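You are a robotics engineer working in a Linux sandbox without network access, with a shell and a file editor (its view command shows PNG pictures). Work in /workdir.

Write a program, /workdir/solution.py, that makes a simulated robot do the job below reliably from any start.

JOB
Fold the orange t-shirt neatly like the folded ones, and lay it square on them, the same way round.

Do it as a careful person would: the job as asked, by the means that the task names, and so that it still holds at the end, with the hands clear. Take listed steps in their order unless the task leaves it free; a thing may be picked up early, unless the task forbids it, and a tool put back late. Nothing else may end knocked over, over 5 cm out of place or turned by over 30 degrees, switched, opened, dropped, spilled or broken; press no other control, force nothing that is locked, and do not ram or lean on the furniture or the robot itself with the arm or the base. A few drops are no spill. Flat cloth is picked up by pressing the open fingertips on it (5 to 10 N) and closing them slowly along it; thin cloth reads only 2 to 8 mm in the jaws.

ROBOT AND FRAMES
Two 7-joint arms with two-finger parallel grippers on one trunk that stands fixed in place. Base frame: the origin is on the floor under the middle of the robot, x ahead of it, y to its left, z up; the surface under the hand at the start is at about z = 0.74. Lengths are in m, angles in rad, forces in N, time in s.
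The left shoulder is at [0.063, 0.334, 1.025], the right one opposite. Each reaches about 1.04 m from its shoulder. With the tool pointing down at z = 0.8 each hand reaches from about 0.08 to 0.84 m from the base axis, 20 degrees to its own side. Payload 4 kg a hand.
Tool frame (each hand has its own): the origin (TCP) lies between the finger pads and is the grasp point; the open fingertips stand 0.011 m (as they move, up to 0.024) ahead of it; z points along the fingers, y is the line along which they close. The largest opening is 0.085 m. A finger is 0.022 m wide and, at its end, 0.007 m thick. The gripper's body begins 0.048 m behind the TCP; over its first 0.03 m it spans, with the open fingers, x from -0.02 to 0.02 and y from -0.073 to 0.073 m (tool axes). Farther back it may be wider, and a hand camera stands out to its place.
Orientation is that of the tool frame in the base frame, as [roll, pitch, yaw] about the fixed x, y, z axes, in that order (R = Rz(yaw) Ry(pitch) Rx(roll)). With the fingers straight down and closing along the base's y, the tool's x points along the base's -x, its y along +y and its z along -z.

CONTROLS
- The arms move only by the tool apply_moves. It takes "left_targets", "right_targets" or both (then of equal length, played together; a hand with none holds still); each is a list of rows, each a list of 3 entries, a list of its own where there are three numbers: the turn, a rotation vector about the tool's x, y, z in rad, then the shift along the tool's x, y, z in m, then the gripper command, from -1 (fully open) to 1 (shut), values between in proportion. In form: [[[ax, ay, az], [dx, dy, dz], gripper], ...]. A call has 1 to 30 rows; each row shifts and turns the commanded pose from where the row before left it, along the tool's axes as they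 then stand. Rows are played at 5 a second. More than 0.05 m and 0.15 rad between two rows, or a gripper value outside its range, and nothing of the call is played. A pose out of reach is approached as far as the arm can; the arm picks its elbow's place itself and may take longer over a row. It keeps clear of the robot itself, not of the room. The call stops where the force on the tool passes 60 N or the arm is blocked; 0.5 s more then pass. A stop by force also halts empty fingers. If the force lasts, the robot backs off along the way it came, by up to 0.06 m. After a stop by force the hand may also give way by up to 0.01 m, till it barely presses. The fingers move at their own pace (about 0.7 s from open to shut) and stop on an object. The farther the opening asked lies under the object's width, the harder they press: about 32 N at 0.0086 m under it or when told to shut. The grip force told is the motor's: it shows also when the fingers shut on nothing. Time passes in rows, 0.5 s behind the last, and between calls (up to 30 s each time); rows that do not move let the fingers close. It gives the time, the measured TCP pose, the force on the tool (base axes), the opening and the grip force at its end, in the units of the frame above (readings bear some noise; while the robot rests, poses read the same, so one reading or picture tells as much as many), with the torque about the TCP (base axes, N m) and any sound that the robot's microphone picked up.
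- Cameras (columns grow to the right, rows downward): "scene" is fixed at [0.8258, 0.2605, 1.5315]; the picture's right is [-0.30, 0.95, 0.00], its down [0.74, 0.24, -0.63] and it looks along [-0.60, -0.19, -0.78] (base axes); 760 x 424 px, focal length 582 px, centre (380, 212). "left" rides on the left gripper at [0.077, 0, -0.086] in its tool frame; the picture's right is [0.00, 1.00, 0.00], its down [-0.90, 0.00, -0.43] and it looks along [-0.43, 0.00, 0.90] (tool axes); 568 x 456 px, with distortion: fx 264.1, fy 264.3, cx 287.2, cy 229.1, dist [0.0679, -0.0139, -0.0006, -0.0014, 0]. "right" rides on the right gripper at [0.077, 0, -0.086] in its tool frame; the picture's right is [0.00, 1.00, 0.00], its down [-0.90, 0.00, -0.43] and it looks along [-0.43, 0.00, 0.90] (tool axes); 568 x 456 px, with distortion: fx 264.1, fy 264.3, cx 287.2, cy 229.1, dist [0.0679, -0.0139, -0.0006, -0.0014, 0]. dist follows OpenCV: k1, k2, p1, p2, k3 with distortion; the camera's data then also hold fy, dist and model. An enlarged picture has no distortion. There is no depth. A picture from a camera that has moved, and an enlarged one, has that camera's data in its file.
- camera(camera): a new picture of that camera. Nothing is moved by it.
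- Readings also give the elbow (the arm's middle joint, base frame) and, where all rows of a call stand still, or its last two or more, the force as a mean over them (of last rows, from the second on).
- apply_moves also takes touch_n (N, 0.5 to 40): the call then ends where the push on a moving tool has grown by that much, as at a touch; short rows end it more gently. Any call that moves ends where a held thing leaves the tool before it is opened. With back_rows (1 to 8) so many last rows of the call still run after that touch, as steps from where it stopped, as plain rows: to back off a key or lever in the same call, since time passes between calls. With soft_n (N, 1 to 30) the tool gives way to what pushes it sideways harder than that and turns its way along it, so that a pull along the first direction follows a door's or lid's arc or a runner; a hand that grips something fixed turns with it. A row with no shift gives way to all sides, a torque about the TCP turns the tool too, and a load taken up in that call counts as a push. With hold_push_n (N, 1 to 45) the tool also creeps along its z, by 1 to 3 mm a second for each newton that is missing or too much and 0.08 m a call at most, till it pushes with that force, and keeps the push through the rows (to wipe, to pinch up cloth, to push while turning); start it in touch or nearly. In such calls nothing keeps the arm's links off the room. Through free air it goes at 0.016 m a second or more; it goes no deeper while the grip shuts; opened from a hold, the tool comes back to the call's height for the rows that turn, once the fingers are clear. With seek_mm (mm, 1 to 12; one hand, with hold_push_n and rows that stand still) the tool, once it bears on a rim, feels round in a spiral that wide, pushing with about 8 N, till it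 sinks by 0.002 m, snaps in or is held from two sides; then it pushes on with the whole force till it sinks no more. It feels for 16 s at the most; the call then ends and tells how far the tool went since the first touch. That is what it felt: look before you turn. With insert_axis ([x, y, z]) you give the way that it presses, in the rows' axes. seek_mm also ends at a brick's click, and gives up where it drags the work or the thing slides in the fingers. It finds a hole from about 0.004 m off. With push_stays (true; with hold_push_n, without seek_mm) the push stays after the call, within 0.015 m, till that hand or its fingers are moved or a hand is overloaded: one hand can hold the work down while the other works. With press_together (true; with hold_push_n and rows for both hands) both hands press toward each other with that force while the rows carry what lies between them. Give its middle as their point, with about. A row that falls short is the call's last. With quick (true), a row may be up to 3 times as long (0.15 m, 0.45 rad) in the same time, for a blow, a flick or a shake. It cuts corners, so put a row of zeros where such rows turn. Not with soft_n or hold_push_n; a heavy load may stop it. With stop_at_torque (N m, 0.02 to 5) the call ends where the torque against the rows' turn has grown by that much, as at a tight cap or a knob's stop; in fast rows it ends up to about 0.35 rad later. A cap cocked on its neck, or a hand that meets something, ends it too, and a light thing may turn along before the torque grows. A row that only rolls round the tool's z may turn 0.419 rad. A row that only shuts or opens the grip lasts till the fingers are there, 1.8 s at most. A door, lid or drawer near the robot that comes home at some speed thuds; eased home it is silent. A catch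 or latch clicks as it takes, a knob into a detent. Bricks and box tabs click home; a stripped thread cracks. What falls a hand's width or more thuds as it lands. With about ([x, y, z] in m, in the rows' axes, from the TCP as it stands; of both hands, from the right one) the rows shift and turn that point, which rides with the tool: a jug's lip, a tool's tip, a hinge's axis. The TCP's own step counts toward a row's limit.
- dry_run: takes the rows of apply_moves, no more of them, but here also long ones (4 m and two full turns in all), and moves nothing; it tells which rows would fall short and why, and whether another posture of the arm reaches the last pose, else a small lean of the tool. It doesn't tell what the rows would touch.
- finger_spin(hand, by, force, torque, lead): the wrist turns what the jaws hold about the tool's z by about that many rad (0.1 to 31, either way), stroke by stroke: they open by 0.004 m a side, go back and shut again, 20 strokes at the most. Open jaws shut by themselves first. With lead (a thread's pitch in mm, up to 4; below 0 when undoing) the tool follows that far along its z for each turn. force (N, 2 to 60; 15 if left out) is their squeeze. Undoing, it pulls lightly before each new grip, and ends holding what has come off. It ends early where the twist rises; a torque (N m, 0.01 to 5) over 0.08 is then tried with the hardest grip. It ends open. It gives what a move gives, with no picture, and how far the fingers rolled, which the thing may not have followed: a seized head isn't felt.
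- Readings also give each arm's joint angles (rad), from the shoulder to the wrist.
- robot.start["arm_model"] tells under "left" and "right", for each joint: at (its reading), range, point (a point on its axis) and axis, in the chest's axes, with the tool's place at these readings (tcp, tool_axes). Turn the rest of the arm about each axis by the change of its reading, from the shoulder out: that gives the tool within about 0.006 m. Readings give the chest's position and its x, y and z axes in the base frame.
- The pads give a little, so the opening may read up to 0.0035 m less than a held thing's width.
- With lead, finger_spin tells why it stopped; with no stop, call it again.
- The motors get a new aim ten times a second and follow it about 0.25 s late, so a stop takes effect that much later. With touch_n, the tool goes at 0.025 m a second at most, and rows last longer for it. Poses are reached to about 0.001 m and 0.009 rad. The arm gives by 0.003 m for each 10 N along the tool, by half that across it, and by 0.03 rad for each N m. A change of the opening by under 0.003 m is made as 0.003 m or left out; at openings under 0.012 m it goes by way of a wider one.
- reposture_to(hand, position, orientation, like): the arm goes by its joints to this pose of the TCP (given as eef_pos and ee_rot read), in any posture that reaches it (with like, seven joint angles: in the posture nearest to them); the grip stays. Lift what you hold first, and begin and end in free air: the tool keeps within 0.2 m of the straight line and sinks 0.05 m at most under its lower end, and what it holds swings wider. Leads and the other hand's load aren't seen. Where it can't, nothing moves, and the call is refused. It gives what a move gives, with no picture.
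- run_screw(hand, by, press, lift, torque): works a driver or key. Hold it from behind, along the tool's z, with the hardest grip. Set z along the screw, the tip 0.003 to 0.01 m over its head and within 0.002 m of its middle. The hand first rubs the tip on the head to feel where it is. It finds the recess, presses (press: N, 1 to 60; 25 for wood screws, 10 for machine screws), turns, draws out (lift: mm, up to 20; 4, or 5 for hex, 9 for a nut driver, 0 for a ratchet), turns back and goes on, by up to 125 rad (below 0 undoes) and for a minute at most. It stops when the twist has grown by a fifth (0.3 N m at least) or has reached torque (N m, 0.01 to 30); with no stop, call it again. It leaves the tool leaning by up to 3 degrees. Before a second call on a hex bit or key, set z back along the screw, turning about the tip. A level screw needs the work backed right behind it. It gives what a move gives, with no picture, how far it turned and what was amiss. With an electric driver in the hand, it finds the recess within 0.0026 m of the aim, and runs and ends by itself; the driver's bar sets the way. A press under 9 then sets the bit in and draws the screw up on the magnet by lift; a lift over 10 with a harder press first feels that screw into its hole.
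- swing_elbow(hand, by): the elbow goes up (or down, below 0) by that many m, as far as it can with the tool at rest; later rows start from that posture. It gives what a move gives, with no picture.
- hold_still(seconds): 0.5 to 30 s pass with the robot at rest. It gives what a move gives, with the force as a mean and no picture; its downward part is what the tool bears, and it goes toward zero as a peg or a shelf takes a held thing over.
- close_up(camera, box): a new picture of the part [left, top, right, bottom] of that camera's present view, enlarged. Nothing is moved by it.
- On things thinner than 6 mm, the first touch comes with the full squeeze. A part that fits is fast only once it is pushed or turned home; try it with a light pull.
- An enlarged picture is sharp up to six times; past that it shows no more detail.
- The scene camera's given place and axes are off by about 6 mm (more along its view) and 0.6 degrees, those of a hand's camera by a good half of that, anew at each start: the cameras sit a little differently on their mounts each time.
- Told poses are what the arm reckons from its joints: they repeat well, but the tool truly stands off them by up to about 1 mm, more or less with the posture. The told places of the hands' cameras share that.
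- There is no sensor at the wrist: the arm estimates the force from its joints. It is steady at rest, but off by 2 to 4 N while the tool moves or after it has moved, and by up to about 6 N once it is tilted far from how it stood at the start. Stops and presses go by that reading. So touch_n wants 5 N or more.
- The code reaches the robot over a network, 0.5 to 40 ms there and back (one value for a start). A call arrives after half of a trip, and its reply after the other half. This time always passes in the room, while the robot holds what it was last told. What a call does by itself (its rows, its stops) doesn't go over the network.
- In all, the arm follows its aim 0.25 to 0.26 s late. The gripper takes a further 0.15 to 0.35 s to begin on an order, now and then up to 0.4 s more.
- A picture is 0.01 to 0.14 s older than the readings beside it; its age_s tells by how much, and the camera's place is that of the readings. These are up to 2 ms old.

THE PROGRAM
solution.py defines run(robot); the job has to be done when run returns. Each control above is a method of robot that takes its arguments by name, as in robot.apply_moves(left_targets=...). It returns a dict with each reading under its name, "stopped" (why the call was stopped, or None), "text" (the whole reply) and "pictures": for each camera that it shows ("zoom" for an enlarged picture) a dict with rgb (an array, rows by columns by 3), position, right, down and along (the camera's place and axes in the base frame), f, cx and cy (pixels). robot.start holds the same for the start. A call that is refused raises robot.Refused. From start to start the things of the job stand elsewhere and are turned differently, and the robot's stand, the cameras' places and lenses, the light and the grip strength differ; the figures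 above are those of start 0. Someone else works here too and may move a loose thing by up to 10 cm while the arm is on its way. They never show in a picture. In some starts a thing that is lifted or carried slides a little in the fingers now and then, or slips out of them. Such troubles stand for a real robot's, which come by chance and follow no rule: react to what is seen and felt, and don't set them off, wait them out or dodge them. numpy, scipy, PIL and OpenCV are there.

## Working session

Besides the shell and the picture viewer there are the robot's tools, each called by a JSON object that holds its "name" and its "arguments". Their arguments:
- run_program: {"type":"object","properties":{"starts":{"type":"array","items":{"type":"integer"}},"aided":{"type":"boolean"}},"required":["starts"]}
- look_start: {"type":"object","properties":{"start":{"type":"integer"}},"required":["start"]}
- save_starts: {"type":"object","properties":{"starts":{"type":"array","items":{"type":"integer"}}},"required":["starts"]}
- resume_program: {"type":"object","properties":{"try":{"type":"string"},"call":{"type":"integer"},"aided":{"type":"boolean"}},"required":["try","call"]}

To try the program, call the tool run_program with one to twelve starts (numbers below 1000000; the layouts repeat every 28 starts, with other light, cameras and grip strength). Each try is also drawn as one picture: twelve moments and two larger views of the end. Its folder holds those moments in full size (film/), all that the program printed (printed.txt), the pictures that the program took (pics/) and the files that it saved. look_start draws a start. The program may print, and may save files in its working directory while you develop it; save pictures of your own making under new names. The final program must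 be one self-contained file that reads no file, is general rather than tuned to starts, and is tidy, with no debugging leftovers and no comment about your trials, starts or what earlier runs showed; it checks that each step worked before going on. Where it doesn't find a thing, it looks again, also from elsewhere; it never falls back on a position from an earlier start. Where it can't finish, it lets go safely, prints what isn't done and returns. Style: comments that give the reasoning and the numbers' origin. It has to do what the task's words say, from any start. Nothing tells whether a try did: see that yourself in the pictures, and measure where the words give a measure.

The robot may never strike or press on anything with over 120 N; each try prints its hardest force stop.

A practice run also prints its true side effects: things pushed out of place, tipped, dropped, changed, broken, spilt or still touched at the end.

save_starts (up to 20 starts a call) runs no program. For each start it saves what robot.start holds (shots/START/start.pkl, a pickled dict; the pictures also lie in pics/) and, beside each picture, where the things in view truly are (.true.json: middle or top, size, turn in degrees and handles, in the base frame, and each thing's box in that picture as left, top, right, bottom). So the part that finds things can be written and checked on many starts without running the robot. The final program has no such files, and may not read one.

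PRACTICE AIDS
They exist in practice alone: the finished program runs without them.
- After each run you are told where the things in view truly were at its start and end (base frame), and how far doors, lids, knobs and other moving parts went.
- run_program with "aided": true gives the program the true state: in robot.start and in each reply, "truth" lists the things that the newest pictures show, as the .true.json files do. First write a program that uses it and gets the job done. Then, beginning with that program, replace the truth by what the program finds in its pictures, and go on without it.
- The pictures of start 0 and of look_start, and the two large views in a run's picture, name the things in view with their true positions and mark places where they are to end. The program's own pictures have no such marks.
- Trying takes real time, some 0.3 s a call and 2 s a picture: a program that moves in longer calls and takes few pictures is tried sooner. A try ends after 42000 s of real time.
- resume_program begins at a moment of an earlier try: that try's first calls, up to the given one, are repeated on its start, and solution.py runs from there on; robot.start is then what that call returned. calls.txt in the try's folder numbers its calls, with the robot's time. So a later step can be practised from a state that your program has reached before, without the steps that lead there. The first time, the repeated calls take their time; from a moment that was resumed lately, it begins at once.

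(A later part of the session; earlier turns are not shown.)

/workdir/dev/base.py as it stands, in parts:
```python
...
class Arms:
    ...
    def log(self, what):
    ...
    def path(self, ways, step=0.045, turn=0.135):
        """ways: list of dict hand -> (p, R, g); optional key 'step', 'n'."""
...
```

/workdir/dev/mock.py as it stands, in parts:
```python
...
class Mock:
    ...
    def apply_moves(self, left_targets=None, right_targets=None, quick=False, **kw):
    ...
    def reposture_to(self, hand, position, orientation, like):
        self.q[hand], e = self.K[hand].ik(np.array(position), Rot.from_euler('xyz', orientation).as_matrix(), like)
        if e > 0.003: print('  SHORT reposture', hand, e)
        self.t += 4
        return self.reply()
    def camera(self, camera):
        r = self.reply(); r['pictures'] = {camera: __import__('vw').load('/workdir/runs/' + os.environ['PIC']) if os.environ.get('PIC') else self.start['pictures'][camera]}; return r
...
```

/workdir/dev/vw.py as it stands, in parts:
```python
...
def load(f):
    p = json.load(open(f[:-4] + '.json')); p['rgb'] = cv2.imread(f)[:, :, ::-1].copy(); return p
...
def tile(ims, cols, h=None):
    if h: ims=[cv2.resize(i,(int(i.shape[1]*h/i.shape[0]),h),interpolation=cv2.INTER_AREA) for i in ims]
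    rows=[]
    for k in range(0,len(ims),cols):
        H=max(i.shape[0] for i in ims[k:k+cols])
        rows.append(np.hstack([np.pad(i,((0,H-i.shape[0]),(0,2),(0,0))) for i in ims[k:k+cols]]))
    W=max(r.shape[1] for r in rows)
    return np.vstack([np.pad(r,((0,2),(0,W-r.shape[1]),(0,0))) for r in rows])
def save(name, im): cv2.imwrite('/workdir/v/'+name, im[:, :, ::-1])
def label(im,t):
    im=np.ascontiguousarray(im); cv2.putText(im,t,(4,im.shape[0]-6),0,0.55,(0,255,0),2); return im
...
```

```bash
mkdir -p /workdir/dev/src; cd /workdir/dev/src
cat > a_head.py <<'P'
"""Fold the orange t-shirt like those on the pile and lay it on them.

The cloth is too soft to be flipped over by an edge, and a pinch takes only its top sheets,
so every step lets gravity do the shaping:
 1. Hang the heap by its two outermost tips, the sleeves, and lay it out to bare the hem.
 2. Hang it by the hem corners and lay it flat, print up, collar away from the robot.
 3. On each side lift the fold line, so that the flap hangs, and lay the shirt back over it.
 4. Lift the strip where it is to fold across, and lay both halves together on the pile.
All places come from the hand cameras, whose pictures are projected onto the table's plane.
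Lengths are in m; angles in degrees, except in the rows sent to the robot.
"""
import cv2
import numpy as np
from scipy import ndimage
from scipy.spatial.transform import Rotation

HANDS = ("left", "right")
SIDE = {"left": 1, "right": -1}
UP = np.array([0.0, 0.0, 1.0])

# From the robot's description.
TABLE = 0.74
FULL_OPENING = 0.085
TIP_AHEAD, TIP_HALF_WIDTH = 0.024, 0.011            # the shut fingertips, from the TCP
CAMERA_PLACE = np.array([0.077, 0.0, -0.086])       # tool frame
CAMERA_TILT = 25.5                                  # its view is turned so far from the fingers
SHOULDER = {"left": np.array([0.063, 0.334, 1.025]), "right": np.array([0.063, -0.334, 1.025])}
UPPER_ARM, FOREARM, WRIST_TO_TCP = 0.421, 0.314, 0.311      # distances in its arm model
# Corners of the gripper's body and of a 9 cm wide camera housing, in the tool frame.
HAND_CORNERS = np.array([[x, side * y, z] for side in (-1, 1) for x, y, z in
                         ((0.02, 0.073, -0.048), (-0.02, 0.073, -0.048), (0.095, 0.045, -0.07))])


class Trouble(Exception):
    """A step did not work; the text says what was seen or felt."""


def unit(vector):
    return np.asarray(vector, float) / np.linalg.norm(vector)


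def direction(azimuth):
    return np.array([np.cos(np.radians(azimuth)), np.sin(np.radians(azimuth))])


def azimuth_of(vector):
    return float(np.degrees(np.arctan2(vector[1], vector[0])))


class Frame:
    """Axes on the table: `ahead` points the way of the collar, `left` across it."""

    def __init__(self, origin, heading):
        self.origin, self.heading = np.asarray(origin, float), float(heading)
        self.ahead, self.left = direction(heading), direction(heading + 90)

    def point(self, ahead, left):
        return self.origin + np.multiply.outer(ahead, self.ahead) + np.multiply.outer(left, self.left)

    def local(self, points):
        offset = np.asarray(points) - self.origin
        return offset @ self.ahead, offset @ self.left

P
cat > b_arms.py <<'P'

# ---------------------------------------------------------------- poses that the arms can reach

def tilt(lean, toward):
    """The turn that swings downward fingers by `lean` toward an azimuth."""
    return Rotation.from_rotvec([*direction(toward - 90) * lean, 0], degrees=True).as_matrix()


def tool(yaw, lean=0.0):
    """Fingers down, camera on the side of azimuth `yaw`; they close across that azimuth.
    A lean toward the camera's side keeps both fingertips level."""
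    down = Rotation.from_euler("xyz", [180, 0, yaw], degrees=True).as_matrix()
    return tilt(lean, yaw) @ down


def bearing(hand, point):
    return azimuth_of(np.asarray(point)[:2] - SHOULDER[hand][:2])


def tip_pose(xy, z, turn):
    """The TCP pose that puts the lowest corner of the fingertips at (xy, z)."""
    tip = TIP_AHEAD * turn[:, 2] - TIP_HALF_WIDTH * np.clip(turn[2, 0] / 0.25, -1, 1) * turn[:, 0]
    lowest = TIP_AHEAD * turn[2, 2] - TIP_HALF_WIDTH * abs(turn[2, 0])
    return np.array([xy[0] - tip[0], xy[1] - tip[1], z - lowest]), turn


def strain(hand, position, turn):
    """How far a pose lies outside the arm's easy range; 0 inside it. The wrist can be 0.245 to
    0.735 from the shoulder and bend by 2.04 rad; near those limits rows fall short."""
    to_wrist = position - WRIST_TO_TCP * turn[:, 2] - SHOULDER[hand]
    span = np.linalg.norm(to_wrist)
    along = to_wrist / span
    cosine = min(1.0, (UPPER_ARM ** 2 + span ** 2 - FOREARM ** 2) / (2 * UPPER_ARM * span))
    elbow = UPPER_ARM * (cosine * along + np.sqrt(1 - cosine ** 2) * unit(UP - along[2] * along + 1e-9))
    bend = np.arccos(np.clip(unit(to_wrist - elbow) @ turn[:, 2], -1, 1))
    return max(0.0, span - 0.705, 0.28 - span, 0.2 * (bend - 1.85))


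def carry_pose(hand, xy, z, turn, floor=TABLE):
    """Fingertips at (xy, z), leaning from `turn` no more than the reach asks for, and raised
    where the leaning body or camera would come within 15 mm of the floor."""
    toward = np.clip(bearing(hand, xy), -70, 70)
    best = None
    for lean in sorted(range(-30, 91, 2), key=abs):
        position, leaning = tip_pose(xy, z, tilt(lean, toward) @ turn)
        position[2] = max(position[2], floor + 0.015 - (HAND_CORNERS @ leaning[2]).min())
        excess = strain(hand, position, leaning)
        if best is None or excess < best[0]:
            best = excess, position, leaning
        if excess == 0:
            break
    return best[1:]


class Grasp:
    """How a hand pinches at a place: with the yaw asked for, or as near it as the reach allows."""

    def __init__(self, hand, xy, yaw, z=TABLE):
        self.hand, self.xy, self.z = hand, np.asarray(xy, float), z
        # Leaning back by more than 18 degrees brings the camera down to the table. Half a turn
        # closes the same way, so it costs little; the last joint allows 150 degrees each way.
        options = sorted((((change + 90) % 180 - 90) ** 2 + 0.1 * change ** 2 + 0.5 * lean ** 2, change, lean)
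                         for change in range(-180, 180, 6) for lean in range(-18, 61, 3)
                         if abs(yaw + change - bearing(hand, xy)) < 150)
        self.excess = np.inf
        for cost, change, lean in options:
            turn = tool(yaw + change, lean)
            excess = max(strain(hand, *tip_pose(xy, z + rise, turn)) for rise in (0, 0.05))
            if excess < self.excess:
                self.excess, self.cost, self.yaw, self.turn = excess, cost, yaw + change, turn
            if excess == 0:
                break

    def pose(self, height, shift=(0, 0)):
        return tip_pose(self.xy + shift, self.z + height, self.turn)


def camera_pose(hand, x, y, height, pitch):
    """The hand's camera `height` over (x, y), looking `pitch` ahead of straight down;
    drawn toward the shoulder as far as the reach demands."""
    turn = tool(0, CAMERA_TILT + pitch)
    position = np.array([x, y, TABLE + height]) - turn @ CAMERA_PLACE
    easy = SHOULDER[hand] + [0.35, 0, 0.1]
    for share in np.linspace(0, 1, 21):
        if strain(hand, position + share * (easy - position), turn) == 0:
            break
    return position + share * (easy - position), turn


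# ---------------------------------------------------------------- moving

class Arms:
    """Plays paths given in the base frame. A stop on a path maps each moving hand to
    (position, turn) or (position, turn, opening)."""

    ROW_SHIFT, ROW_TURN = 0.045, 0.135      # a tenth under what a row may do

    def __init__(self, robot):
        self.robot, self.reading = robot, robot.start
        self.aim = {hand: (*self.measured(hand), FULL_OPENING) for hand in HANDS}

    def measured(self, hand):
        return (np.array(self.reading[hand + "_eef_pos"], float),
                Rotation.from_euler("xyz", self.reading[hand + "_ee_rot"]).as_matrix())

    def miss(self, stop):
        """The largest distance of a hand from a stop, a radian counting as 0.15 m."""
        gaps = []
        for hand, pose in stop.items():
            position, turn = self.measured(hand)
            gaps += [np.linalg.norm(pose[0] - position), 0.15 * Rotation.from_matrix(turn.T @ pose[1]).magnitude()]
        return max(gaps)

    def holds(self, hand):
        """Shut on nothing the jaws read 0; one sheet of this cloth reads about 2 mm."""
        return self.aim[hand][2] == 0 and self.reading[hand + "_gripper_width"] > 0.0008

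    def track(self, stops, step):
        """The stops with as many poses between them as the rows' limits need."""
        last = {hand: self.aim[hand] for hand in stops[0]}
        poses = []
        for stop in stops:
            goal = {hand: (*stop[hand], last[hand][2])[:3] for hand in last}
            turns = {hand: Rotation.from_matrix(last[hand][1].T @ goal[hand][1]).as_rotvec() for hand in last}
            count = int(max(max(np.linalg.norm(goal[hand][0] - last[hand][0]) / step,
                                np.linalg.norm(turns[hand]) / self.ROW_TURN) for hand in last)) + 1
            for share in np.arange(1, count + 1) / count:
                poses.append({hand: ((1 - share) * position + share * goal[hand][0],
                                     turn @ Rotation.from_rotvec(share * turns[hand]).as_matrix(),
                                     (1 - share) * opening + share * goal[hand][2])
                              for hand, (position, turn, opening) in last.items()})
            last = goal
        return poses

    def go(self, *stops, step=ROW_SHIFT):
        poses = self.track(stops, step)
        while poses:
            part, poses = poses[:30], poses[30:]
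            targets = {}
            for hand in part[0]:
                rows = targets[hand + "_targets"] = []
                for pose in part:
                    (position, turn, _), (goal, goal_turn, opening) = self.aim[hand], pose[hand]
                    rows.append([Rotation.from_matrix(turn.T @ goal_turn).as_rotvec().tolist(),
                                 (turn.T @ (goal - position)).tolist(),
                                 float(np.clip(1 - 2 * opening / FULL_OPENING, -1, 1))])
                    self.aim[hand] = pose[hand]
            self.reading = self.robot.apply_moves(**targets, quick=step > self.ROW_SHIFT)
            if self.reading["stopped"] or self.miss(part[-1]) > 0.012:
                # The call ended early: find the row, and take the path up again behind it.
                row = int(np.argmin([self.miss(pose) for pose in part]))
                for hand in part[0]:
                    self.aim[hand] = (*self.measured(hand), part[row][hand][2])
                if self.reading["stopped"]:
                    raise Trouble(self.reading["stopped"])
                rest = (part + poses)[row + 2:]
                poses = self.track(rest, step) if rest else []

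    def travel(self, goals):
        """Take empty hands through free air. Rows let the elbow and wrist wind up over time,
        so an arm that has left its plain posture goes by its joints instead."""
        by_rows = {}
        for hand, (position, turn, opening) in goals.items():
            joints = self.reading[hand + "_joint angles"]
            if abs(joints[2]) < 0.6 and abs(joints[4]) < 1.2 and abs(joints[6]) < 2.3:
                by_rows[hand] = position, turn, opening
                continue
            toward = bearing(hand, position)
            first, last = -SIDE[hand] * np.radians([toward, azimuth_of(turn[:, 0]) - toward])
            try:
                self.reading = self.robot.reposture_to(
                    hand=hand, position=position.tolist(),
                    orientation=Rotation.from_matrix(turn).as_euler("xyz").tolist(),
                    like=[first, 0.4, 0.0, 1.4, 0.0, 1.3, last])
                self.aim[hand] = (*self.measured(hand), self.aim[hand][2])
            except self.robot.Refused:
                pass
            by_rows[hand] = position, turn, opening
        self.go(by_rows)

    def picture(self, hand):
        return self.robot.camera(camera=hand)["pictures"][hand]

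P
cat > /workdir/dev/hooks.py <<'P'


# ================= development hooks =================
import time as _time, pickle as _pickle
_T0 = _time.time()
def LOG(*a):
    with open('log.txt', 'a') as f: print(*a, file=f)
class Logged:
    def __init__(self, robot):
        self._r = robot; self.start = robot.start; self.Refused = robot.Refused; self.n = 0; self.lastT = None
    def __getattr__(self, name):
        fn = getattr(self._r, name)
        def call(**kw):
            self.n += 1
            try: r = fn(**kw)
            except self.Refused as e:
                LOG('REFUSED', name, str(e)[:200]); raise
            if name in ('camera', 'close_up'): LOG(f'#{self.n} {name} {kw["camera"]}'); return r
            extra = [l[:200] for l in r["text"].split("\n") if not l.startswith(("time:", "left_", "right_", "chest")) and "joints allow" not in l]
            n = len(kw.get('left_targets') or kw.get('right_targets') or [])
            LOG(f"#{self.n} [{_time.time()-_T0:5.0f}s] t={r['time']} {name[:5]}{n}", *[f"{h[0]} {np.round(r[h+'_eef_pos'],3).tolist()} w={r[h+'_gripper_width']} Fz={r[h+'_ft_force'][2]}" for h in HANDS], extra or '')
            LOG('       J', *[np.round(r[h+'_joint angles'],2).tolist() for h in HANDS])
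            for t in r.get('truth', []) or []:
                if isinstance(t, dict) and t['name'] == 'orange t-shirt':
                    s = str({k: v for k, v in t.items() if k not in ('name', 'box')})
                    if s != self.lastT: LOG('       T', s)
                    self.lastT = s
            return r
        return call
IDS = {0: [0.8258, 0.2605, 1.5315], 1: [0.6479, 0.6174, 1.2846], 2: [0.9334, -0.0858, 1.3889], 3: [0.8486, -0.0703, 1.4157], 4: [0.8846, 0.1993, 1.3932], 5: [0.8543, 0.3874, 1.3026], 6: [0.9449, -0.1682, 1.3278], 7: [0.9678, -0.1361, 1.3455], 8: [0.8452, 0.3076, 1.4359], 9: [0.1201, -0.3737, 1.4048], 10: [0.7722, -0.2762, 1.435], 11: [0.6558, -0.3373, 1.3404], 12: [0.8667, -0.2659, 1.3509], 13: [0.7577, 0.3821, 1.4451], 14: [0.8978, -0.1532, 1.3711], 15: [0.8518, 0.0021, 1.5064], 16: [0.7939, 0.2441, 1.4439], 17: [0.8714, 0.2983, 1.3339], 18: [0.7764, -0.2526, 1.5277], 19: [0.1356, 0.799, 1.4776], 20: [0.0984, 0.2656, 1.5024], 21: [0.846, 0.1335, 1.3803], 22: [0.8311, 0.3033, 1.3656], 23: [0.8742, 0.1007, 1.3895], 24: [0.7723, 0.1186, 1.5125], 25: [0.9667, -0.1523, 1.3084], 26: [0.8919, 0.1399, 1.4427], 27: [0.9261, 0.2455, 1.4113]}
def variant(robot):
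    p = np.array(robot.start['pictures']['scene']['position'])
    return min(IDS, key=lambda k: np.linalg.norm(p - IDS[k]))
P
cat > /workdir/dev/look_only.py <<'P'
PL={8:(0.524,-0.279,0.559,0.165),10:(0.571,-0.409,0.55,0.036),11:(0.615,-0.103,0.61,0.335),12:(0.505,-0.408,0.484,0.038),13:(0.618,-0.347,0.569,0.112),14:(0.53,-0.454,0.508,-0.006),15:(0.604,0.052,0.57,0.497),17:(0.469,-0.346,0.497,0.082),19:(0.524,-0.039,0.466,0.391),20:(0.497,-0.461,0.472,-0.022),21:(0.507,-0.449,0.49,-0.027),26:(0.567,-0.469,0.592,-0.063)}
def run(robot):
    s = variant(robot); px, py, hx, hy = PL[s]
    A = Arms(Logged(robot))
    for x, h, p in ((0.45, 0.58, -15), (0.72, 0.5, 0)):
        A.travel({hand: (*camera_pose(hand, x, y, h, p), FULL_OPENING) for hand, y in (('left', 0.3), ('right', -0.25))})
        A.picture('left'); A.picture('right')
    A.travel(dict(left=(*camera_pose('left', hx, hy, 0.56, -15), FULL_OPENING), right=(*camera_pose('right', 0.45, -0.45, 0.56, -15), FULL_OPENING)))
    A.picture('left')
    A.travel(dict(left=(*camera_pose('left', 0.45, 0.5, 0.56, -15), FULL_OPENING)))
    for dy in (0.08, -0.08):
        A.travel(dict(right=(*camera_pose('right', px, py + dy, 0.56, -15), FULL_OPENING)))
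        A.picture('right')
P
cd /workdir; cat dev/src/a_head.py dev/src/b_arms.py dev/hooks.py dev/look_only.py > solution.py; python3 dev/mock.py 11 15 19 26; cat /tmp/mock/log.txt | tail -30 | cut -c1-150 | grep -v '  T'
```

```text
< truncated: earlier output is in /tmp/bash_jobs.1000/850a1deec079/stdout >

  SHORT call 8011 right 0.287 10 [ 0.39  -0.25   1.221] [ 0.18  0.85 -2.88  2.34  0.29  2.04  3.05]
  SHORT call 8012 right 0.287 10 [ 0.39  -0.25   1.221] [ 0.18  0.85 -2.88  2.34  0.29  2.04  3.05]
  SHORT call 8013 right 0.287 10 [ 0.39  -0.25   1.221] [ 0.18  0.85 -2.88  2.34  0.29  2.04  3.05]
  SHORT call 8014 right 0.287 10 [ 0.39  -0.25   1.221] [ 0.18  0.85 -2.88  2.34  0.29  2.04  3.05]
  SHORT call 8015 right 0.287 10 [ 0.39  -0.25   1.221] [ 0.18  0.85 -2.88  2.34  0.29  2.04  3.05]
  SHORT call 8016 right 0.287 10 [ 0.39  -0.25   1.221] [ 0.18  0.85 -2.88  2.34  0.29  2.04  3.05]
  SHORT call 8017 right 0.287 10 [ 0.39  -0.25   1.221] [ 0.18  0.85 -2.88  2.34  0.29  2.04  3.05]
  SHORT call 8018 right 0.287 10 [ 0.39  -0.25   1.221] [ 0.18  0.85 -2.88  2.34  0.29  2.04  3.05]
  SHORT call 8019 right 0.287 10 [ 0.39  -0.25   1.221] [ 0.18  0.85 -2.88  2.34  0.29  2.04  3.05]
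  SHORT call 8020 right 0.287 10 [ 0.39  -0.25   1.221] [ 0.18  0.85 -2.88  2.34  0.29  2.04  3.05]
  SHORT call 8021 right 0.287 10 [ 0.39  -0.25   1.221] [ 0.18  0.85 -2.88  2.34  0.29  2.04  3.05]
  SHORT call 8022 right 0.287 10 [ 0.39  -0.25   1.221] [ 0.18  0.85 -2.88  2.34  0.29  2.04  3.05]
  SHORT call 8023 right 0.287 10 [ 0.39  -0.25   1.221] [ 0.18  0.85 -2.88  2.34  0.29  2.04  3.05]
  SHORT call 8024 right 0.287 10 [ 0.39  -0.25   1.221] [ 0.18  0.85 -2.88  2.34  0.29  2.04  3.05]
  SHORT call 8025 right 0.287 10 [ 0.39  -0.25   1.221] [ 0.18  0.85 -2.88  2.34  0.29  2.04  3.05]
  SHORT call 8026 right 0.287 10 [ 0.39  -0.25   1.221] [ 0.18  0.85 -2.88  2.34  0.29  2.04  3.05]
  SHORT call 8027 right 0.287 10 [ 0.39  -0.25   1.221] [ 0.18  0.85 -2.88  2.34  0.29  2.04  3.05]
  SHORT call 8028 right 0.287 10 [ 0.39  -0.25   1.221] [ 0.18  0.85 -2.88  2.34  0.29  2.04  3.05]
  SHORT call 8029 right 0.287 10 [ 0.39  -0.25   1.221] [ 0.18  0.85 -2.88  2.34  0.29  2.04  3.05]
  SHORT call 8030 right 0.287 10 [ 0.39  -0.25   1.221] [ 0.18  0.85 -2.88  2.34  0.29  2.04  3.05]
  SHORT call 8031 right 0.287 10 [ 0.39  -0.25   1.221] [ 0.18  0.85 -2.88  2.34  0.29  2.04  3.05]
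  SHORT call 8032 right 0.287 10 [ 0.39  -0.25   1.221] [ 0.18  0.85 -2.88  2.34  0.29  2.04  3.05]
  SHORT call 8033 right 0.287 10 [ 0.39  -0.25   1.221] [ 0.18  0.85 -2.88  2.34  0.29  2.04  3.05]
  SHORT call 8034 right 0.287 10 [ 0.39  -0.25   1.221] [ 0.18  0.85 -2.88  2.34  0.29  2.04  3.05]
  SHORT call 8035 right 0.287 10 [ 0.39  -0.25   1.221] [ 0.18  0.85 -2.88  2.34  0.29  2.04  3.05]
  SHORT call 8036 right 0.287 10 [ 0.39  -0.25   1.221] [ 0.18  0.85 -2.88  2.34  0.29  2.04  3.05]
  SHORT call 8037 right 0.287 10 [ 0.39  -0.25   1.221] [ 0.18  0.85 -2.88  2.34  0.29  2.04  3.05]
  SHORT call 8038 right 0.287 10 [ 0.39  -0.25   1.221] [ 0.18  0.85 -2.88  2.34  0.29  2.04  3.05]
  SHORT call 8039 right 0.287 10 [ 0.39  -0.25   1.221] [ 0.18  0.85 -2.88  2.34  0.29  2.04  3.05]
  SHORT call 8040 right 0.287 10 [ 0.39  -0.25   1.221] [ 0.18  0.85 -2.88  2.34  0.29  2.04  3.05]
  SHORT call 8041 right 0.287 10 [ 0.39  -0.25   1.221] [ 0.18  0.85 -2.88  2.34  0.29  2.04  3.05]
  SHORT call 8042 right 0.287 10 [ 0.39  -0.25   1.221] [ 0.18  0.85 -2.88  2.34  0.29  2.04  3.05]
  SHORT call 8043 right 0.287 10 [ 0.39  -0.25   1.221] [ 0.18  0.85 -2.88  2.34  0.29  2.04  3.05]
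  SHORT call 8044 right 0.287 10 [ 0.39  -0.25   1.221] [ 0.18  0.85 -2.88  2.34  0.29  2.04  3.05]
  SHORT call 8045 right 0.287 10 [ 0.39  -0.25   1.221] [ 0.18  0.85 -2.88  2.34  0.29  2.04  3.05]
  SHORT call 8046 right 0.287 10 [ 0.39  -0.25   1.221] [ 0.18  0.85 -2.88  2.34  0.29  2.04  3.05]
  SHORT call 8047 right 0.287 10 [ 0.39  -0.25   1.221] [ 0.18  0.85 -2.88  2.34  0.29  2.04  3.05]
  SHORT call 8048 right 0.287 10 [ 0.39  -0.25   1.221] [ 0.18  0.85 -2.88  2.34  0.29  2.04  3.05]
  SHORT call 8049 right 0.287 10 [ 0.39  -0.25   1.221] [ 0.18  0.85 -2.88  2.34  0.29  2.04  3.05]
  SHORT call 8050 right 0.287 10 [ 0.39  -0.25   1.221] [ 0.18  0.85 -2.88  2.34  0.29  2.04  3.05]
Still running in the background as job /tmp/bash_jobs.1000/850a1deec079 (pid 4038).
```

```bash
kill -- -$(cat /tmp/bash_jobs.1000/850a1deec079/pid); rm -f /tmp/bash_jobs.1000/850a1deec079/stdout /tmp/mock/log.txt; cd /workdir; python3 - <<'P'
f='/workdir/dev/src/b_arms.py'; s=open(f).read()
s=s.replace("""        poses = self.track(stops, step)
        while poses:
""","""        poses, shortfalls = self.track(stops, step), 0
        while poses:
""")
s=s.replace("""                if self.reading["stopped"]:
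                    raise Trouble(self.reading["stopped"])
""","""                shortfalls += 1
                if self.reading["stopped"] or shortfalls > 5:
                    raise Trouble(self.reading["stopped"] or "the arms cannot follow the path")
""")
old=s[s.index("        by_rows = {}\n"):s.index("    def picture")]
new='''        for hand, (position, turn, _) in goals.items():
            joints = np.abs(self.reading[hand + "_joint angles"])
            swing = Rotation.from_matrix(self.aim[hand][1].T @ turn).magnitude()
            if joints[2] < 0.6 and joints[4] < 1.2 and swing < 2.2:
                continue
            toward = bearing(hand, position)
            first, last = -SIDE[hand] * np.radians([toward, (azimuth_of(turn[:, 0]) - toward + 180) % 360 - 180])
            try:
                self.reading = self.robot.reposture_to(
                    hand=hand, position=position.tolist(),
                    orientation=Rotation.from_matrix(turn).as_euler("xyz").tolist(),
                    like=[first, 0.4, 0.0, 1.4, 0.0, 1.3, last])
                self.aim[hand] = (*self.measured(hand), self.aim[hand][2])
            except self.robot.Refused:
                pass
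        self.go(goals)

'''
s=s.replace(old,new); open(f,'w').write(s)
P
cat dev/src/a_head.py dev/src/b_arms.py dev/hooks.py dev/look_only.py > solution.py; timeout 100 python3 dev/mock.py 11 15 19 26 | head -30; cat /tmp/mock/log.txt | tail -30 | cut -c1-150 | grep -v '  T'
```

```text
start 11
  time 18 calls 15
start 15
  time 18 calls 15
start 19
  time 18 calls 15
start 26
  time 18 calls 15
#12 [    0s] t=16.9 apply12 l [0.39, 0.5, 1.201] w=0.085 Fz=0 r [0.464, 0.041, 1.201] w=0.085 Fz=0 ['']
       J [-0.29, 0.03, 0.28, 1.35, -0.11, 1.61, 0.56] [0.7, 0.57, -0.33, 0.62, 0.34, 1.86, -0.85]
#13 camera right
#14 [    0s] t=18.2 apply4 l [0.39, 0.5, 1.201] w=0.085 Fz=0 r [0.464, -0.119, 1.201] w=0.085 Fz=0 ['']
       J [-0.29, 0.03, 0.28, 1.35, -0.11, 1.61, 0.56] [0.31, 0.26, -0.34, 1.09, 0.2, 1.66, -0.61]
#15 camera right
#1 [    0s] t=4 repos0 l [0.39, 0.3, 1.221] w=0.085 Fz=0 r [0.408, -0.211, 1.096] w=0.085 Fz=0 ['']
       J [0.1, -0.07, -0.0, 1.38, 0.02, 1.65, -0.1] [-0.59, 0.35, -1.28, 1.53, 0.34, 1.51, 2.45]
#2 [    0s] t=8 repos0 l [0.39, 0.3, 1.221] w=0.085 Fz=0 r [0.39, -0.25, 1.221] w=0.085 Fz=0 ['']
       J [0.1, -0.07, -0.0, 1.38, 0.02, 1.65, -0.1] [0.27, -0.04, -0.01, 1.36, 0.05, 1.65, -0.27]
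#3 [    0s] t=8.7 apply1 l [0.39, 0.3, 1.221] w=0.085 Fz=0 r [0.39, -0.25, 1.221] w=0.085 Fz=0 ['']
       J [0.1, -0.07, -0.0, 1.38, 0.02, 1.65, -0.1] [0.27, -0.04, -0.01, 1.36, 0.05, 1.65, -0.27]
#4 camera left
#5 camera right
#6 [    0s] t=10.6 apply7 l [0.688, 0.3, 1.129] w=0.085 Fz=0 r [0.688, -0.25, 1.129] w=0.085 Fz=0 ['']
       J [0.07, 0.44, 0.03, 1.11, 0.01, 1.14, -0.05] [0.19, 0.46, 0.06, 1.09, 0.04, 1.15, -0.15]
#7 camera left
#8 camera right
#9 [    0s] t=12.9 apply9 l [0.514, -0.003, 1.19] w=0.085 Fz=0 r [0.39, -0.45, 1.201] w=0.085 Fz=0 ['']
       J [0.69, 0.57, -0.01, 0.63, 0.13, 1.8, -0.66] [-0.2, -0.03, 0.21, 1.41, -0.07, 1.6, 0.4]
#10 camera left
#11 [    0s] t=15.8 apply12 l [0.39, 0.5, 1.201] w=0.085 Fz=0 r [0.39, -0.45, 1.201] w=0.085 Fz=0 ['']
       J [-0.12, 0.02, 0.46, 1.36, -0.11, 1.61, 0.56] [-0.2, -0.03, 0.21, 1.41, -0.07, 1.6, 0.4]
#12 [    0s] t=16.9 apply3 l [0.39, 0.5, 1.201] w=0.085 Fz=0 r [0.507, -0.389, 1.201] w=0.085 Fz=0 ['']
       J [-0.12, 0.02, 0.46, 1.36, -0.11, 1.61, 0.56] [-0.07, 0.21, 0.11, 1.14, -0.06, 1.61, 0.17]
#13 camera right
#14 [    0s] t=18.2 apply4 l [0.39, 0.5, 1.201] w=0.085 Fz=0 r [0.507, -0.549, 1.201] w=0.085 Fz=0 ['']
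       J [-0.12, 0.02, 0.46, 1.36, -0.11, 1.61, 0.56] [-0.39, 0.35, 0.21, 0.95, -0.18, 1.69, 0.55]
#15 camera right
```

{"name": "run_program", "arguments": {"starts": [8,10,11,12,13,14,15,17,19,20,21,26]}}

```text
start 8: the program ran to its end; ended at 30 s after 15 calls; force stops 0; side effects: none; picture: runs/016_start8/film.png
truly, at the start (base frame, m): orange t-shirt middle [0.559, 0.165, 0.764], its own corners (two of the hem, then the upper outer ends) [[0.399, 0.246, 0.742], [0.345, 0.15, 0.755], [0.627, -0.02, 0.741], [0.482, 0.247, 0.775]], the middle of its top edge [0.713, 0.175, 0.742], 27% lying open; folded orange t-shirt middle [0.524, -0.279, 0.769], turned -92.0 degrees; folded orange t-shirt middle [0.529, -0.29, 0.749], turned -95.0 degrees
truly, at the end (base frame, m): orange t-shirt middle [0.559, 0.165, 0.764], its own corners (two of the hem, then the upper outer ends) [[0.399, 0.246, 0.742], [0.345, 0.15, 0.755], [0.627, -0.02, 0.741], [0.482, 0.247, 0.775]], the middle of its top edge [0.713, 0.175, 0.742], 27% lying open; folded orange t-shirt middle [0.524, -0.279, 0.769], turned -92.0 degrees

start 10: the program ran to its end; ended at 29 s after 15 calls; force stops 0; side effects: none; picture: runs/016_start10/film.png
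truly, at the start (base frame, m): orange t-shirt middle [0.55, 0.036, 0.764], its own corners (two of the hem, then the upper outer ends) [[0.4, 0.134, 0.742], [0.336, 0.044, 0.755], [0.598, -0.155, 0.741], [0.482, 0.126, 0.775]], the middle of its top edge [0.704, 0.03, 0.742], 27% lying open; folded orange t-shirt middle [0.571, -0.409, 0.769], turned -99.0 degrees; folded orange t-shirt middle [0.574, -0.419, 0.749], turned -101.0 degrees
truly, at the end (base frame, m): orange t-shirt middle [0.55, 0.036, 0.764], its own corners (two of the hem, then the upper outer ends) [[0.4, 0.134, 0.742], [0.336, 0.044, 0.755], [0.598, -0.155, 0.741], [0.482, 0.126, 0.775]], the middle of its top edge [0.704, 0.03, 0.742], 27% lying open; folded orange t-shirt middle [0.571, -0.409, 0.769], turned -99.0 degrees

start 11: the program ran to its end; ended at 28 s after 15 calls; force stops 0; side effects: none; picture: runs/016_start11/film.png
truly, at the start (base frame, m): orange t-shirt middle [0.61, 0.335, 0.764], its own corners (two of the hem, then the upper outer ends) [[0.457, 0.43, 0.742], [0.395, 0.339, 0.755], [0.661, 0.145, 0.741], [0.54, 0.424, 0.775]], the middle of its top edge [0.764, 0.332, 0.742], 27% lying open; folded orange t-shirt middle [0.615, -0.103, 0.769], turned -99.0 degrees; folded orange t-shirt middle [0.618, -0.113, 0.749], turned -101.0 degrees
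truly, at the end (base frame, m): orange t-shirt middle [0.61, 0.335, 0.764], its own corners (two of the hem, then the upper outer ends) [[0.457, 0.43, 0.742], [0.395, 0.339, 0.755], [0.661, 0.145, 0.741], [0.54, 0.424, 0.775]], the middle of its top edge [0.764, 0.332, 0.742], 27% lying open; folded orange t-shirt middle [0.615, -0.103, 0.769], turned -99.0 degrees

start 12: the program ran to its end; ended at 31 s after 15 calls; force stops 0; side effects: none; picture: runs/016_start12/film.png
truly, at the start (base frame, m): orange t-shirt middle [0.484, 0.038, 0.764], its own corners (two of the hem, then the upper outer ends) [[0.342, 0.148, 0.742], [0.271, 0.064, 0.755], [0.516, -0.156, 0.741], [0.424, 0.133, 0.775]], the middle of its top edge [0.637, 0.02, 0.742], 27% lying open; folded orange t-shirt middle [0.505, -0.408, 0.769], turned -102.0 degrees; folded orange t-shirt middle [0.506, -0.414, 0.749], turned -105.0 degrees
truly, at the end (base frame, m): orange t-shirt middle [0.484, 0.038, 0.764], its own corners (two of the hem, then the upper outer ends) [[0.342, 0.148, 0.742], [0.271, 0.064, 0.755], [0.516, -0.156, 0.741], [0.424, 0.133, 0.775]], the middle of its top edge [0.637, 0.02, 0.742], 27% lying open; folded orange t-shirt middle [0.505, -0.408, 0.769], turned -102.0 degrees

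start 13: the program ran to its end; ended at 32 s after 15 calls; force stops 0; side effects: none; picture: runs/016_start13/film.png
truly, at the start (base frame, m): orange t-shirt middle [0.569, 0.112, 0.764], its own corners (two of the hem, then the upper outer ends) [[0.416, 0.204, 0.742], [0.355, 0.113, 0.755], [0.624, -0.077, 0.741], [0.499, 0.199, 0.775]], the middle of its top edge [0.724, 0.111, 0.742], 27% lying open; folded orange t-shirt middle [0.618, -0.347, 0.769], turned -98.0 degrees; folded orange t-shirt middle [0.621, -0.358, 0.749], turned -101.0 degrees
truly, at the end (base frame, m): orange t-shirt middle [0.569, 0.112, 0.764], its own corners (two of the hem, then the upper outer ends) [[0.416, 0.204, 0.742], [0.355, 0.113, 0.755], [0.624, -0.077, 0.741], [0.499, 0.199, 0.775]], the middle of its top edge [0.724, 0.111, 0.742], 27% lying open; folded orange t-shirt middle [0.618, -0.347, 0.769], turned -98.0 degrees

start 14: the program ran to its end; ended at 30 s after 15 calls; force stops 0; side effects: none; picture: runs/016_start14/film.png
truly, at the start (base frame, m): orange t-shirt middle [0.508, -0.006, 0.764], its own corners (two of the hem, then the upper outer ends) [[0.359, 0.094, 0.742], [0.294, 0.005, 0.755], [0.553, -0.197, 0.741], [0.441, 0.085, 0.775]], the middle of its top edge [0.662, -0.013, 0.742], 27% lying open; folded orange t-shirt middle [0.53, -0.454, 0.769], turned -69.0 degrees; folded orange t-shirt middle [0.534, -0.464, 0.749], turned -72.0 degrees
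truly, at the end (base frame, m): orange t-shirt middle [0.508, -0.006, 0.764], its own corners (two of the hem, then the upper outer ends) [[0.359, 0.094, 0.742], [0.294, 0.005, 0.755], [0.553, -0.197, 0.741], [0.441, 0.085, 0.775]], the middle of its top edge [0.662, -0.013, 0.742], 27% lying open; folded orange t-shirt middle [0.53, -0.454, 0.769], turned -69.0 degrees

start 15: the program ran to its end; ended at 28 s after 15 calls; force stops 0; side effects: none; picture: runs/016_start15/film.png
truly, at the start (base frame, m): orange t-shirt middle [0.57, 0.497, 0.764], its own corners (two of the hem, then the upper outer ends) [[0.425, 0.603, 0.742], [0.356, 0.517, 0.755], [0.607, 0.304, 0.741], [0.507, 0.591, 0.775]], the middle of its top edge [0.724, 0.483, 0.742], 27% lying open; folded orange t-shirt middle [0.604, 0.052, 0.769], turned -80.0 degrees; folded orange t-shirt middle [0.609, 0.053, 0.749], turned -83.0 degrees
truly, at the end (base frame, m): orange t-shirt middle [0.57, 0.497, 0.764], its own corners (two of the hem, then the upper outer ends) [[0.425, 0.603, 0.742], [0.356, 0.517, 0.755], [0.607, 0.304, 0.741], [0.507, 0.591, 0.775]], the middle of its top edge [0.724, 0.483, 0.742], 27% lying open; folded orange t-shirt middle [0.604, 0.052, 0.769], turned -80.0 degrees

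start 17: the program ran to its end; ended at 32 s after 15 calls; force stops 0; side effects: none; picture: runs/016_start17/film.png
truly, at the start (base frame, m): orange t-shirt middle [0.497, 0.082, 0.764], its own corners (two of the hem, then the upper outer ends) [[0.348, 0.182, 0.742], [0.283, 0.094, 0.755], [0.542, -0.109, 0.741], [0.431, 0.173, 0.775]], the middle of its top edge [0.651, 0.074, 0.742], 27% lying open; folded orange t-shirt middle [0.469, -0.346, 0.769], turned -80.0 degrees; folded orange t-shirt middle [0.474, -0.346, 0.749], turned -82.0 degrees
truly, at the end (base frame, m): orange t-shirt middle [0.497, 0.082, 0.764], its own corners (two of the hem, then the upper outer ends) [[0.348, 0.182, 0.742], [0.283, 0.094, 0.755], [0.542, -0.109, 0.741], [0.431, 0.173, 0.775]], the middle of its top edge [0.651, 0.074, 0.742], 27% lying open; folded orange t-shirt middle [0.469, -0.346, 0.769], turned -80.0 degrees

start 19: the program ran to its end; ended at 31 s after 16 calls; force stops 0; side effects: none; picture: runs/016_start19/film.png
truly, at the start (base frame, m): orange t-shirt middle [0.466, 0.391, 0.764], its own corners (two of the hem, then the upper outer ends) [[0.308, 0.475, 0.742], [0.252, 0.38, 0.755], [0.531, 0.205, 0.741], [0.391, 0.474, 0.775]], the middle of its top edge [0.621, 0.399, 0.742], 27% lying open; folded orange t-shirt middle [0.524, -0.039, 0.769], turned -91.0 degrees; folded orange t-shirt middle [0.53, -0.049, 0.749], turned -94.0 degrees
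truly, at the end (base frame, m): orange t-shirt middle [0.466, 0.391, 0.764], its own corners (two of the hem, then the upper outer ends) [[0.308, 0.475, 0.742], [0.252, 0.38, 0.755], [0.531, 0.205, 0.741], [0.391, 0.474, 0.775]], the middle of its top edge [0.621, 0.399, 0.742], 27% lying open; folded orange t-shirt middle [0.524, -0.039, 0.769], turned -91.0 degrees

start 20: the program ran to its end; ended at 30 s after 15 calls; force stops 0; side effects: none; picture: runs/016_start20/film.png
truly, at the start (base frame, m): orange t-shirt middle [0.472, -0.022, 0.764], its own corners (two of the hem, then the upper outer ends) [[0.326, 0.081, 0.742], [0.259, -0.006, 0.755], [0.513, -0.215, 0.741], [0.408, 0.07, 0.775]], the middle of its top edge [0.626, -0.034, 0.742], 27% lying open; folded orange t-shirt middle [0.497, -0.461, 0.769], turned -91.0 degrees; folded orange t-shirt middle [0.503, -0.472, 0.749], turned -94.0 degrees
truly, at the end (base frame, m): orange t-shirt middle [0.472, -0.022, 0.764], its own corners (two of the hem, then the upper outer ends) [[0.326, 0.081, 0.742], [0.259, -0.006, 0.755], [0.513, -0.215, 0.741], [0.408, 0.07, 0.775]], the middle of its top edge [0.626, -0.034, 0.742], 27% lying open; folded orange t-shirt middle [0.497, -0.461, 0.769], turned -91.0 degrees

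start 21: the program ran to its end; ended at 31 s after 15 calls; force stops 0; side effects: none; picture: runs/016_start21/film.png
truly, at the start (base frame, m): orange t-shirt middle [0.49, -0.027, 0.764], its own corners (two of the hem, then the upper outer ends) [[0.34, 0.071, 0.742], [0.276, -0.019, 0.755], [0.537, -0.218, 0.741], [0.422, 0.063, 0.775]], the middle of its top edge [0.644, -0.033, 0.742], 27% lying open; folded orange t-shirt middle [0.507, -0.449, 0.769], turned -103.0 degrees; folded orange t-shirt middle [0.509, -0.454, 0.749], turned -105.0 degrees
truly, at the end (base frame, m): orange t-shirt middle [0.49, -0.027, 0.764], its own corners (two of the hem, then the upper outer ends) [[0.34, 0.071, 0.742], [0.276, -0.019, 0.755], [0.537, -0.218, 0.741], [0.422, 0.063, 0.775]], the middle of its top edge [0.644, -0.033, 0.742], 27% lying open; folded orange t-shirt middle [0.507, -0.449, 0.769], turned -103.0 degrees

start 26: the program ran to its end; ended at 30 s after 15 calls; force stops 0; side effects: none; picture: runs/016_start26/film.png
truly, at the start (base frame, m): orange t-shirt middle [0.592, -0.063, 0.764], its own corners (two of the hem, then the upper outer ends) [[0.449, 0.046, 0.742], [0.379, -0.038, 0.755], [0.625, -0.256, 0.741], [0.531, 0.032, 0.775]], the middle of its top edge [0.745, -0.08, 0.742], 27% lying open; folded orange t-shirt middle [0.567, -0.469, 0.769], turned -91.0 degrees
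truly, at the end (base frame, m): orange t-shirt middle [0.592, -0.063, 0.764], its own corners (two of the hem, then the upper outer ends) [[0.449, 0.046, 0.742], [0.379, -0.038, 0.755], [0.625, -0.256, 0.741], [0.531, 0.032, 0.775]], the middle of its top edge [0.745, -0.08, 0.742], 27% lying open; folded orange t-shirt middle [0.567, -0.469, 0.769], turned -91.0 degrees
```

```bash
cd /workdir/dev/src
cat > c_see.py <<'P'

# ---------------------------------------------------------------- the table from above

CELL = 0.002                                        # about one pixel from 0.55 m
GRID = np.stack(np.meshgrid(np.arange(0.10, 1.30, CELL), np.arange(-0.80, 1.00, CELL), indexing="ij"), -1)
CLOTH = TABLE + 0.003                               # the height of flat cloth's outline


def project(picture, xy, z):
    """The pixels at which a hand camera shows the points (xy, z), and how finely it shows them:
    0 outside the picture and in its lower corners, which the fingers hide."""
    offset = np.concatenate([xy, np.full_like(xy[..., :1], z)], -1) - np.asarray(picture["position"])
    depth = np.maximum(offset @ np.asarray(picture["along"]), 1e-3)
    x, y = (np.clip(offset @ np.asarray(picture[axis]) / depth, -1.3, 1.3) for axis in ("right", "down"))
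    clear = (y < 0.12) | ((np.abs(x) < 0.22) & (y < 0.55))
    k1, k2, p1, p2, k3 = picture.get("dist") or np.zeros(5)
    r2 = x * x + y * y
    radial = 1 + r2 * (k1 + r2 * (k2 + r2 * k3))
    # OpenCV counts from the middle of the first pixel, the camera's data from its corner.
    u = picture["f"] * (x * radial + 2 * p1 * x * y + p2 * (r2 + 2 * x * x)) + picture["cx"] - 0.5
    v = picture.get("fy", picture["f"]) * (y * radial + p1 * (r2 + 2 * y * y) + 2 * p2 * x * y) + picture["cy"] - 0.5
    rows, columns = picture["rgb"].shape[:2]
    clear &= (u > 2) & (u < columns - 3) & (v > 2) & (v < rows - 3)
    return u.astype(np.float32), v.astype(np.float32), clear / (offset * offset).sum(-1)


def shades(picture):
    """Per pixel: orangeness, which is 0 half-way between table and cloth, and log brightness.
    log(red / green) hardly changes with light and shadow: about 0.1 on the wood, 0.65 on the cloth."""
    rgb = cv2.GaussianBlur(picture["rgb"].astype(np.float32), (0, 0), 0.8) + 4
    redness = np.log(rgb[..., 0] / rgb[..., 1])
    lit = redness[rgb[..., 0] > 60]
    wood, cloth = (np.median(np.append(part, usual)) for part, usual in ((lit[lit < 0.38], 0.1), (lit[lit >= 0.38], 0.65)))
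    return np.dstack([redness - (wood + cloth) / 2, np.log(rgb.mean(-1))]).astype(np.float32)


def polygon_mask(points):
    mask = np.zeros(GRID.shape[:2], np.uint8)
    cells = np.round((np.asarray(points) - GRID[0, 0]) / CELL).astype(np.int32)
    cv2.fillConvexPoly(mask, cv2.convexHull(cells[:, ::-1].copy()), 1)
    return mask > 0


def sample(image, points):
    """A map's values at points on the table."""
    cells = (np.asarray(points) - GRID[0, 0]) / CELL
    return ndimage.map_coordinates(image.astype(np.float32), np.moveaxis(cells, -1, 0), order=1)


class TopView:
    """Pictures put together on the plane at height z. With a pile given, it and what it hides
    count as unseen, since it has the shirt's colour."""

    def __init__(self, pictures, z=CLOTH, pile=None):
        finest = np.zeros(GRID.shape[:2])
        values = np.zeros((*finest.shape, 2), np.float32)
        for picture in pictures:
            u, v, fineness = project(picture, GRID, z)
            if pile:
                fineness[polygon_mask(pile.silhouette(np.asarray(picture["position"]), z))] = 0
            finer = fineness > finest
            values[finer] = cv2.remap(shades(picture), u, v, cv2.INTER_LINEAR)[finer]
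            finest[finer] = fineness[finer]
        self.seen, self.brightness = finest > 0, values[..., 1]
        # Closing bridges the dark creases, opening drops specks of noise.
        orange = (self.seen & (values[..., 0] > 0)).astype(np.uint8)
        orange = cv2.morphologyEx(orange, cv2.MORPH_CLOSE, np.ones((3, 3), np.uint8))
        self.orange = ndimage.binary_fill_holes(cv2.morphologyEx(orange, cv2.MORPH_OPEN, np.ones((3, 3), np.uint8)))

    def patches(self):
        """The masks of the orange things of 0.02 m2 or more (a fifth of a folded shirt), largest first."""
        labels, count = ndimage.label(self.orange)
        areas = np.bincount(labels.ravel(), minlength=count + 1) * CELL ** 2
        return [labels == label for label in np.argsort(-areas) if label and areas[label] > 0.02]

    def cut_off(self, mask):
        """How much of a patch's outline, in m, borders on what was not seen."""
        return CELL * np.count_nonzero(ndimage.binary_dilation(mask) & ~self.seen)

P
cat > /workdir/dev/t1.py <<'P'
import sys; sys.path.insert(0,'/workdir/dev')
import vw, glob, json, os
from vw import load, tile, label, save
src=''.join(open('/workdir/dev/src/'+f).read() for f in sorted(os.listdir('/workdir/dev/src')) if f.endswith('.py'))
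exec(src)
def pics(run): return {os.path.basename(f)[:-4]: load(f) for f in sorted(glob.glob(f'/workdir/runs/{run}/pics/*.png'))}
def colour(ps, z=CLOTH):
    fin=np.zeros(GRID.shape[:2]); im=np.zeros((*fin.shape,3),np.uint8)
    for p in ps:
        u,v,f=project(p,GRID,z); m=f>fin; im[m]=cv2.remap(p['rgb'],u,v,cv2.INTER_LINEAR)[m]; fin[m]=f[m]
    return im
def outline(im,m,c=(0,255,0)):
    im[m&~ndimage.binary_erosion(m)]=c; return im
def dot(im,p,c=(0,0,255),r=3):
    q=np.round((np.asarray(p)-GRID[0,0])/CELL).astype(int); cv2.circle(im,(int(q[1]),int(q[0])),r,c,-1)
def line(im,a,b,c=(0,255,255)):
    q=np.round((np.array([a,b])-GRID[0,0])/CELL).astype(int); cv2.line(im,(int(q[0,1]),int(q[0,0])),(int(q[1,1]),int(q[1,0])),c,1)
def crop(im,x0,x1,y0,y1):
    i=lambda v,k:max(0,int(round((v-GRID[0,0,k])/CELL)))
    return np.ascontiguousarray(im[i(x0,0):i(x0,0)+int((x1-x0)/CELL),i(y0,1):i(y0,1)+int((y1-y0)/CELL)][::-1,::-1])
def true(s): return json.load(open(glob.glob(f'/workdir/shots/{s}/pics/*scene.true.json')[0]))['things']
SS=[8,10,11,12,13,14,15,17,19,20,21,26]
P
cd /workdir; python3 - <<'P'
exec(open('/workdir/dev/t1.py').read())
import time
T=[]
for s in SS:
    P=list(pics(f'016_start{s}').values())[3:]
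    t=time.time(); V=TopView(P[:4]); dt=time.time()-t
    im=colour(P[:4]); im=outline(im,V.orange)
    print(s,round(dt,2),[(round(m.sum()*CELL**2,3),round(V.cut_off(m),3)) for m in V.patches()])
    T.append(label(cv2.resize(crop(im,0.1,1.3,-0.8,1.0),None,fx=0.5,fy=0.5,interpolation=cv2.INTER_AREA),str(s)))
save('p.jpg',tile(T,4))
P
```

```text
8 0.36 [(np.float64(0.101), np.float64(0.0)), (np.float64(0.094), np.float64(0.0))]
10 0.28 [(np.float64(0.101), np.float64(0.0)), (np.float64(0.088), np.float64(0.0))]
11 0.29 [(np.float64(0.1), np.float64(0.0)), (np.float64(0.092), np.float64(0.0))]
12 0.28 [(np.float64(0.1), np.float64(0.0)), (np.float64(0.089), np.float64(0.0))]
13 0.28 [(np.float64(0.102), np.float64(0.0)), (np.float64(0.093), np.float64(0.0))]
14 0.28 [(np.float64(0.102), np.float64(0.0)), (np.float64(0.089), np.float64(0.0))]
15 0.28 [(np.float64(0.098), np.float64(0.0)), (np.float64(0.094), np.float64(0.0)), (np.float64(0.042), np.float64(0.0))]
17 0.28 [(np.float64(0.104), np.float64(0.0)), (np.float64(0.091), np.float64(0.0))]
19 0.27 [(np.float64(0.097), np.float64(0.0)), (np.float64(0.093), np.float64(0.0))]
20 0.28 [(np.float64(0.102), np.float64(0.0)), (np.float64(0.091), np.float64(0.0))]
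21 0.27 [(np.float64(0.101), np.float64(0.0)), (np.float64(0.09), np.float64(0.0))]
26 0.27 [(np.float64(0.102), np.float64(0.0)), (np.float64(0.091), np.float64(0.0))]
```

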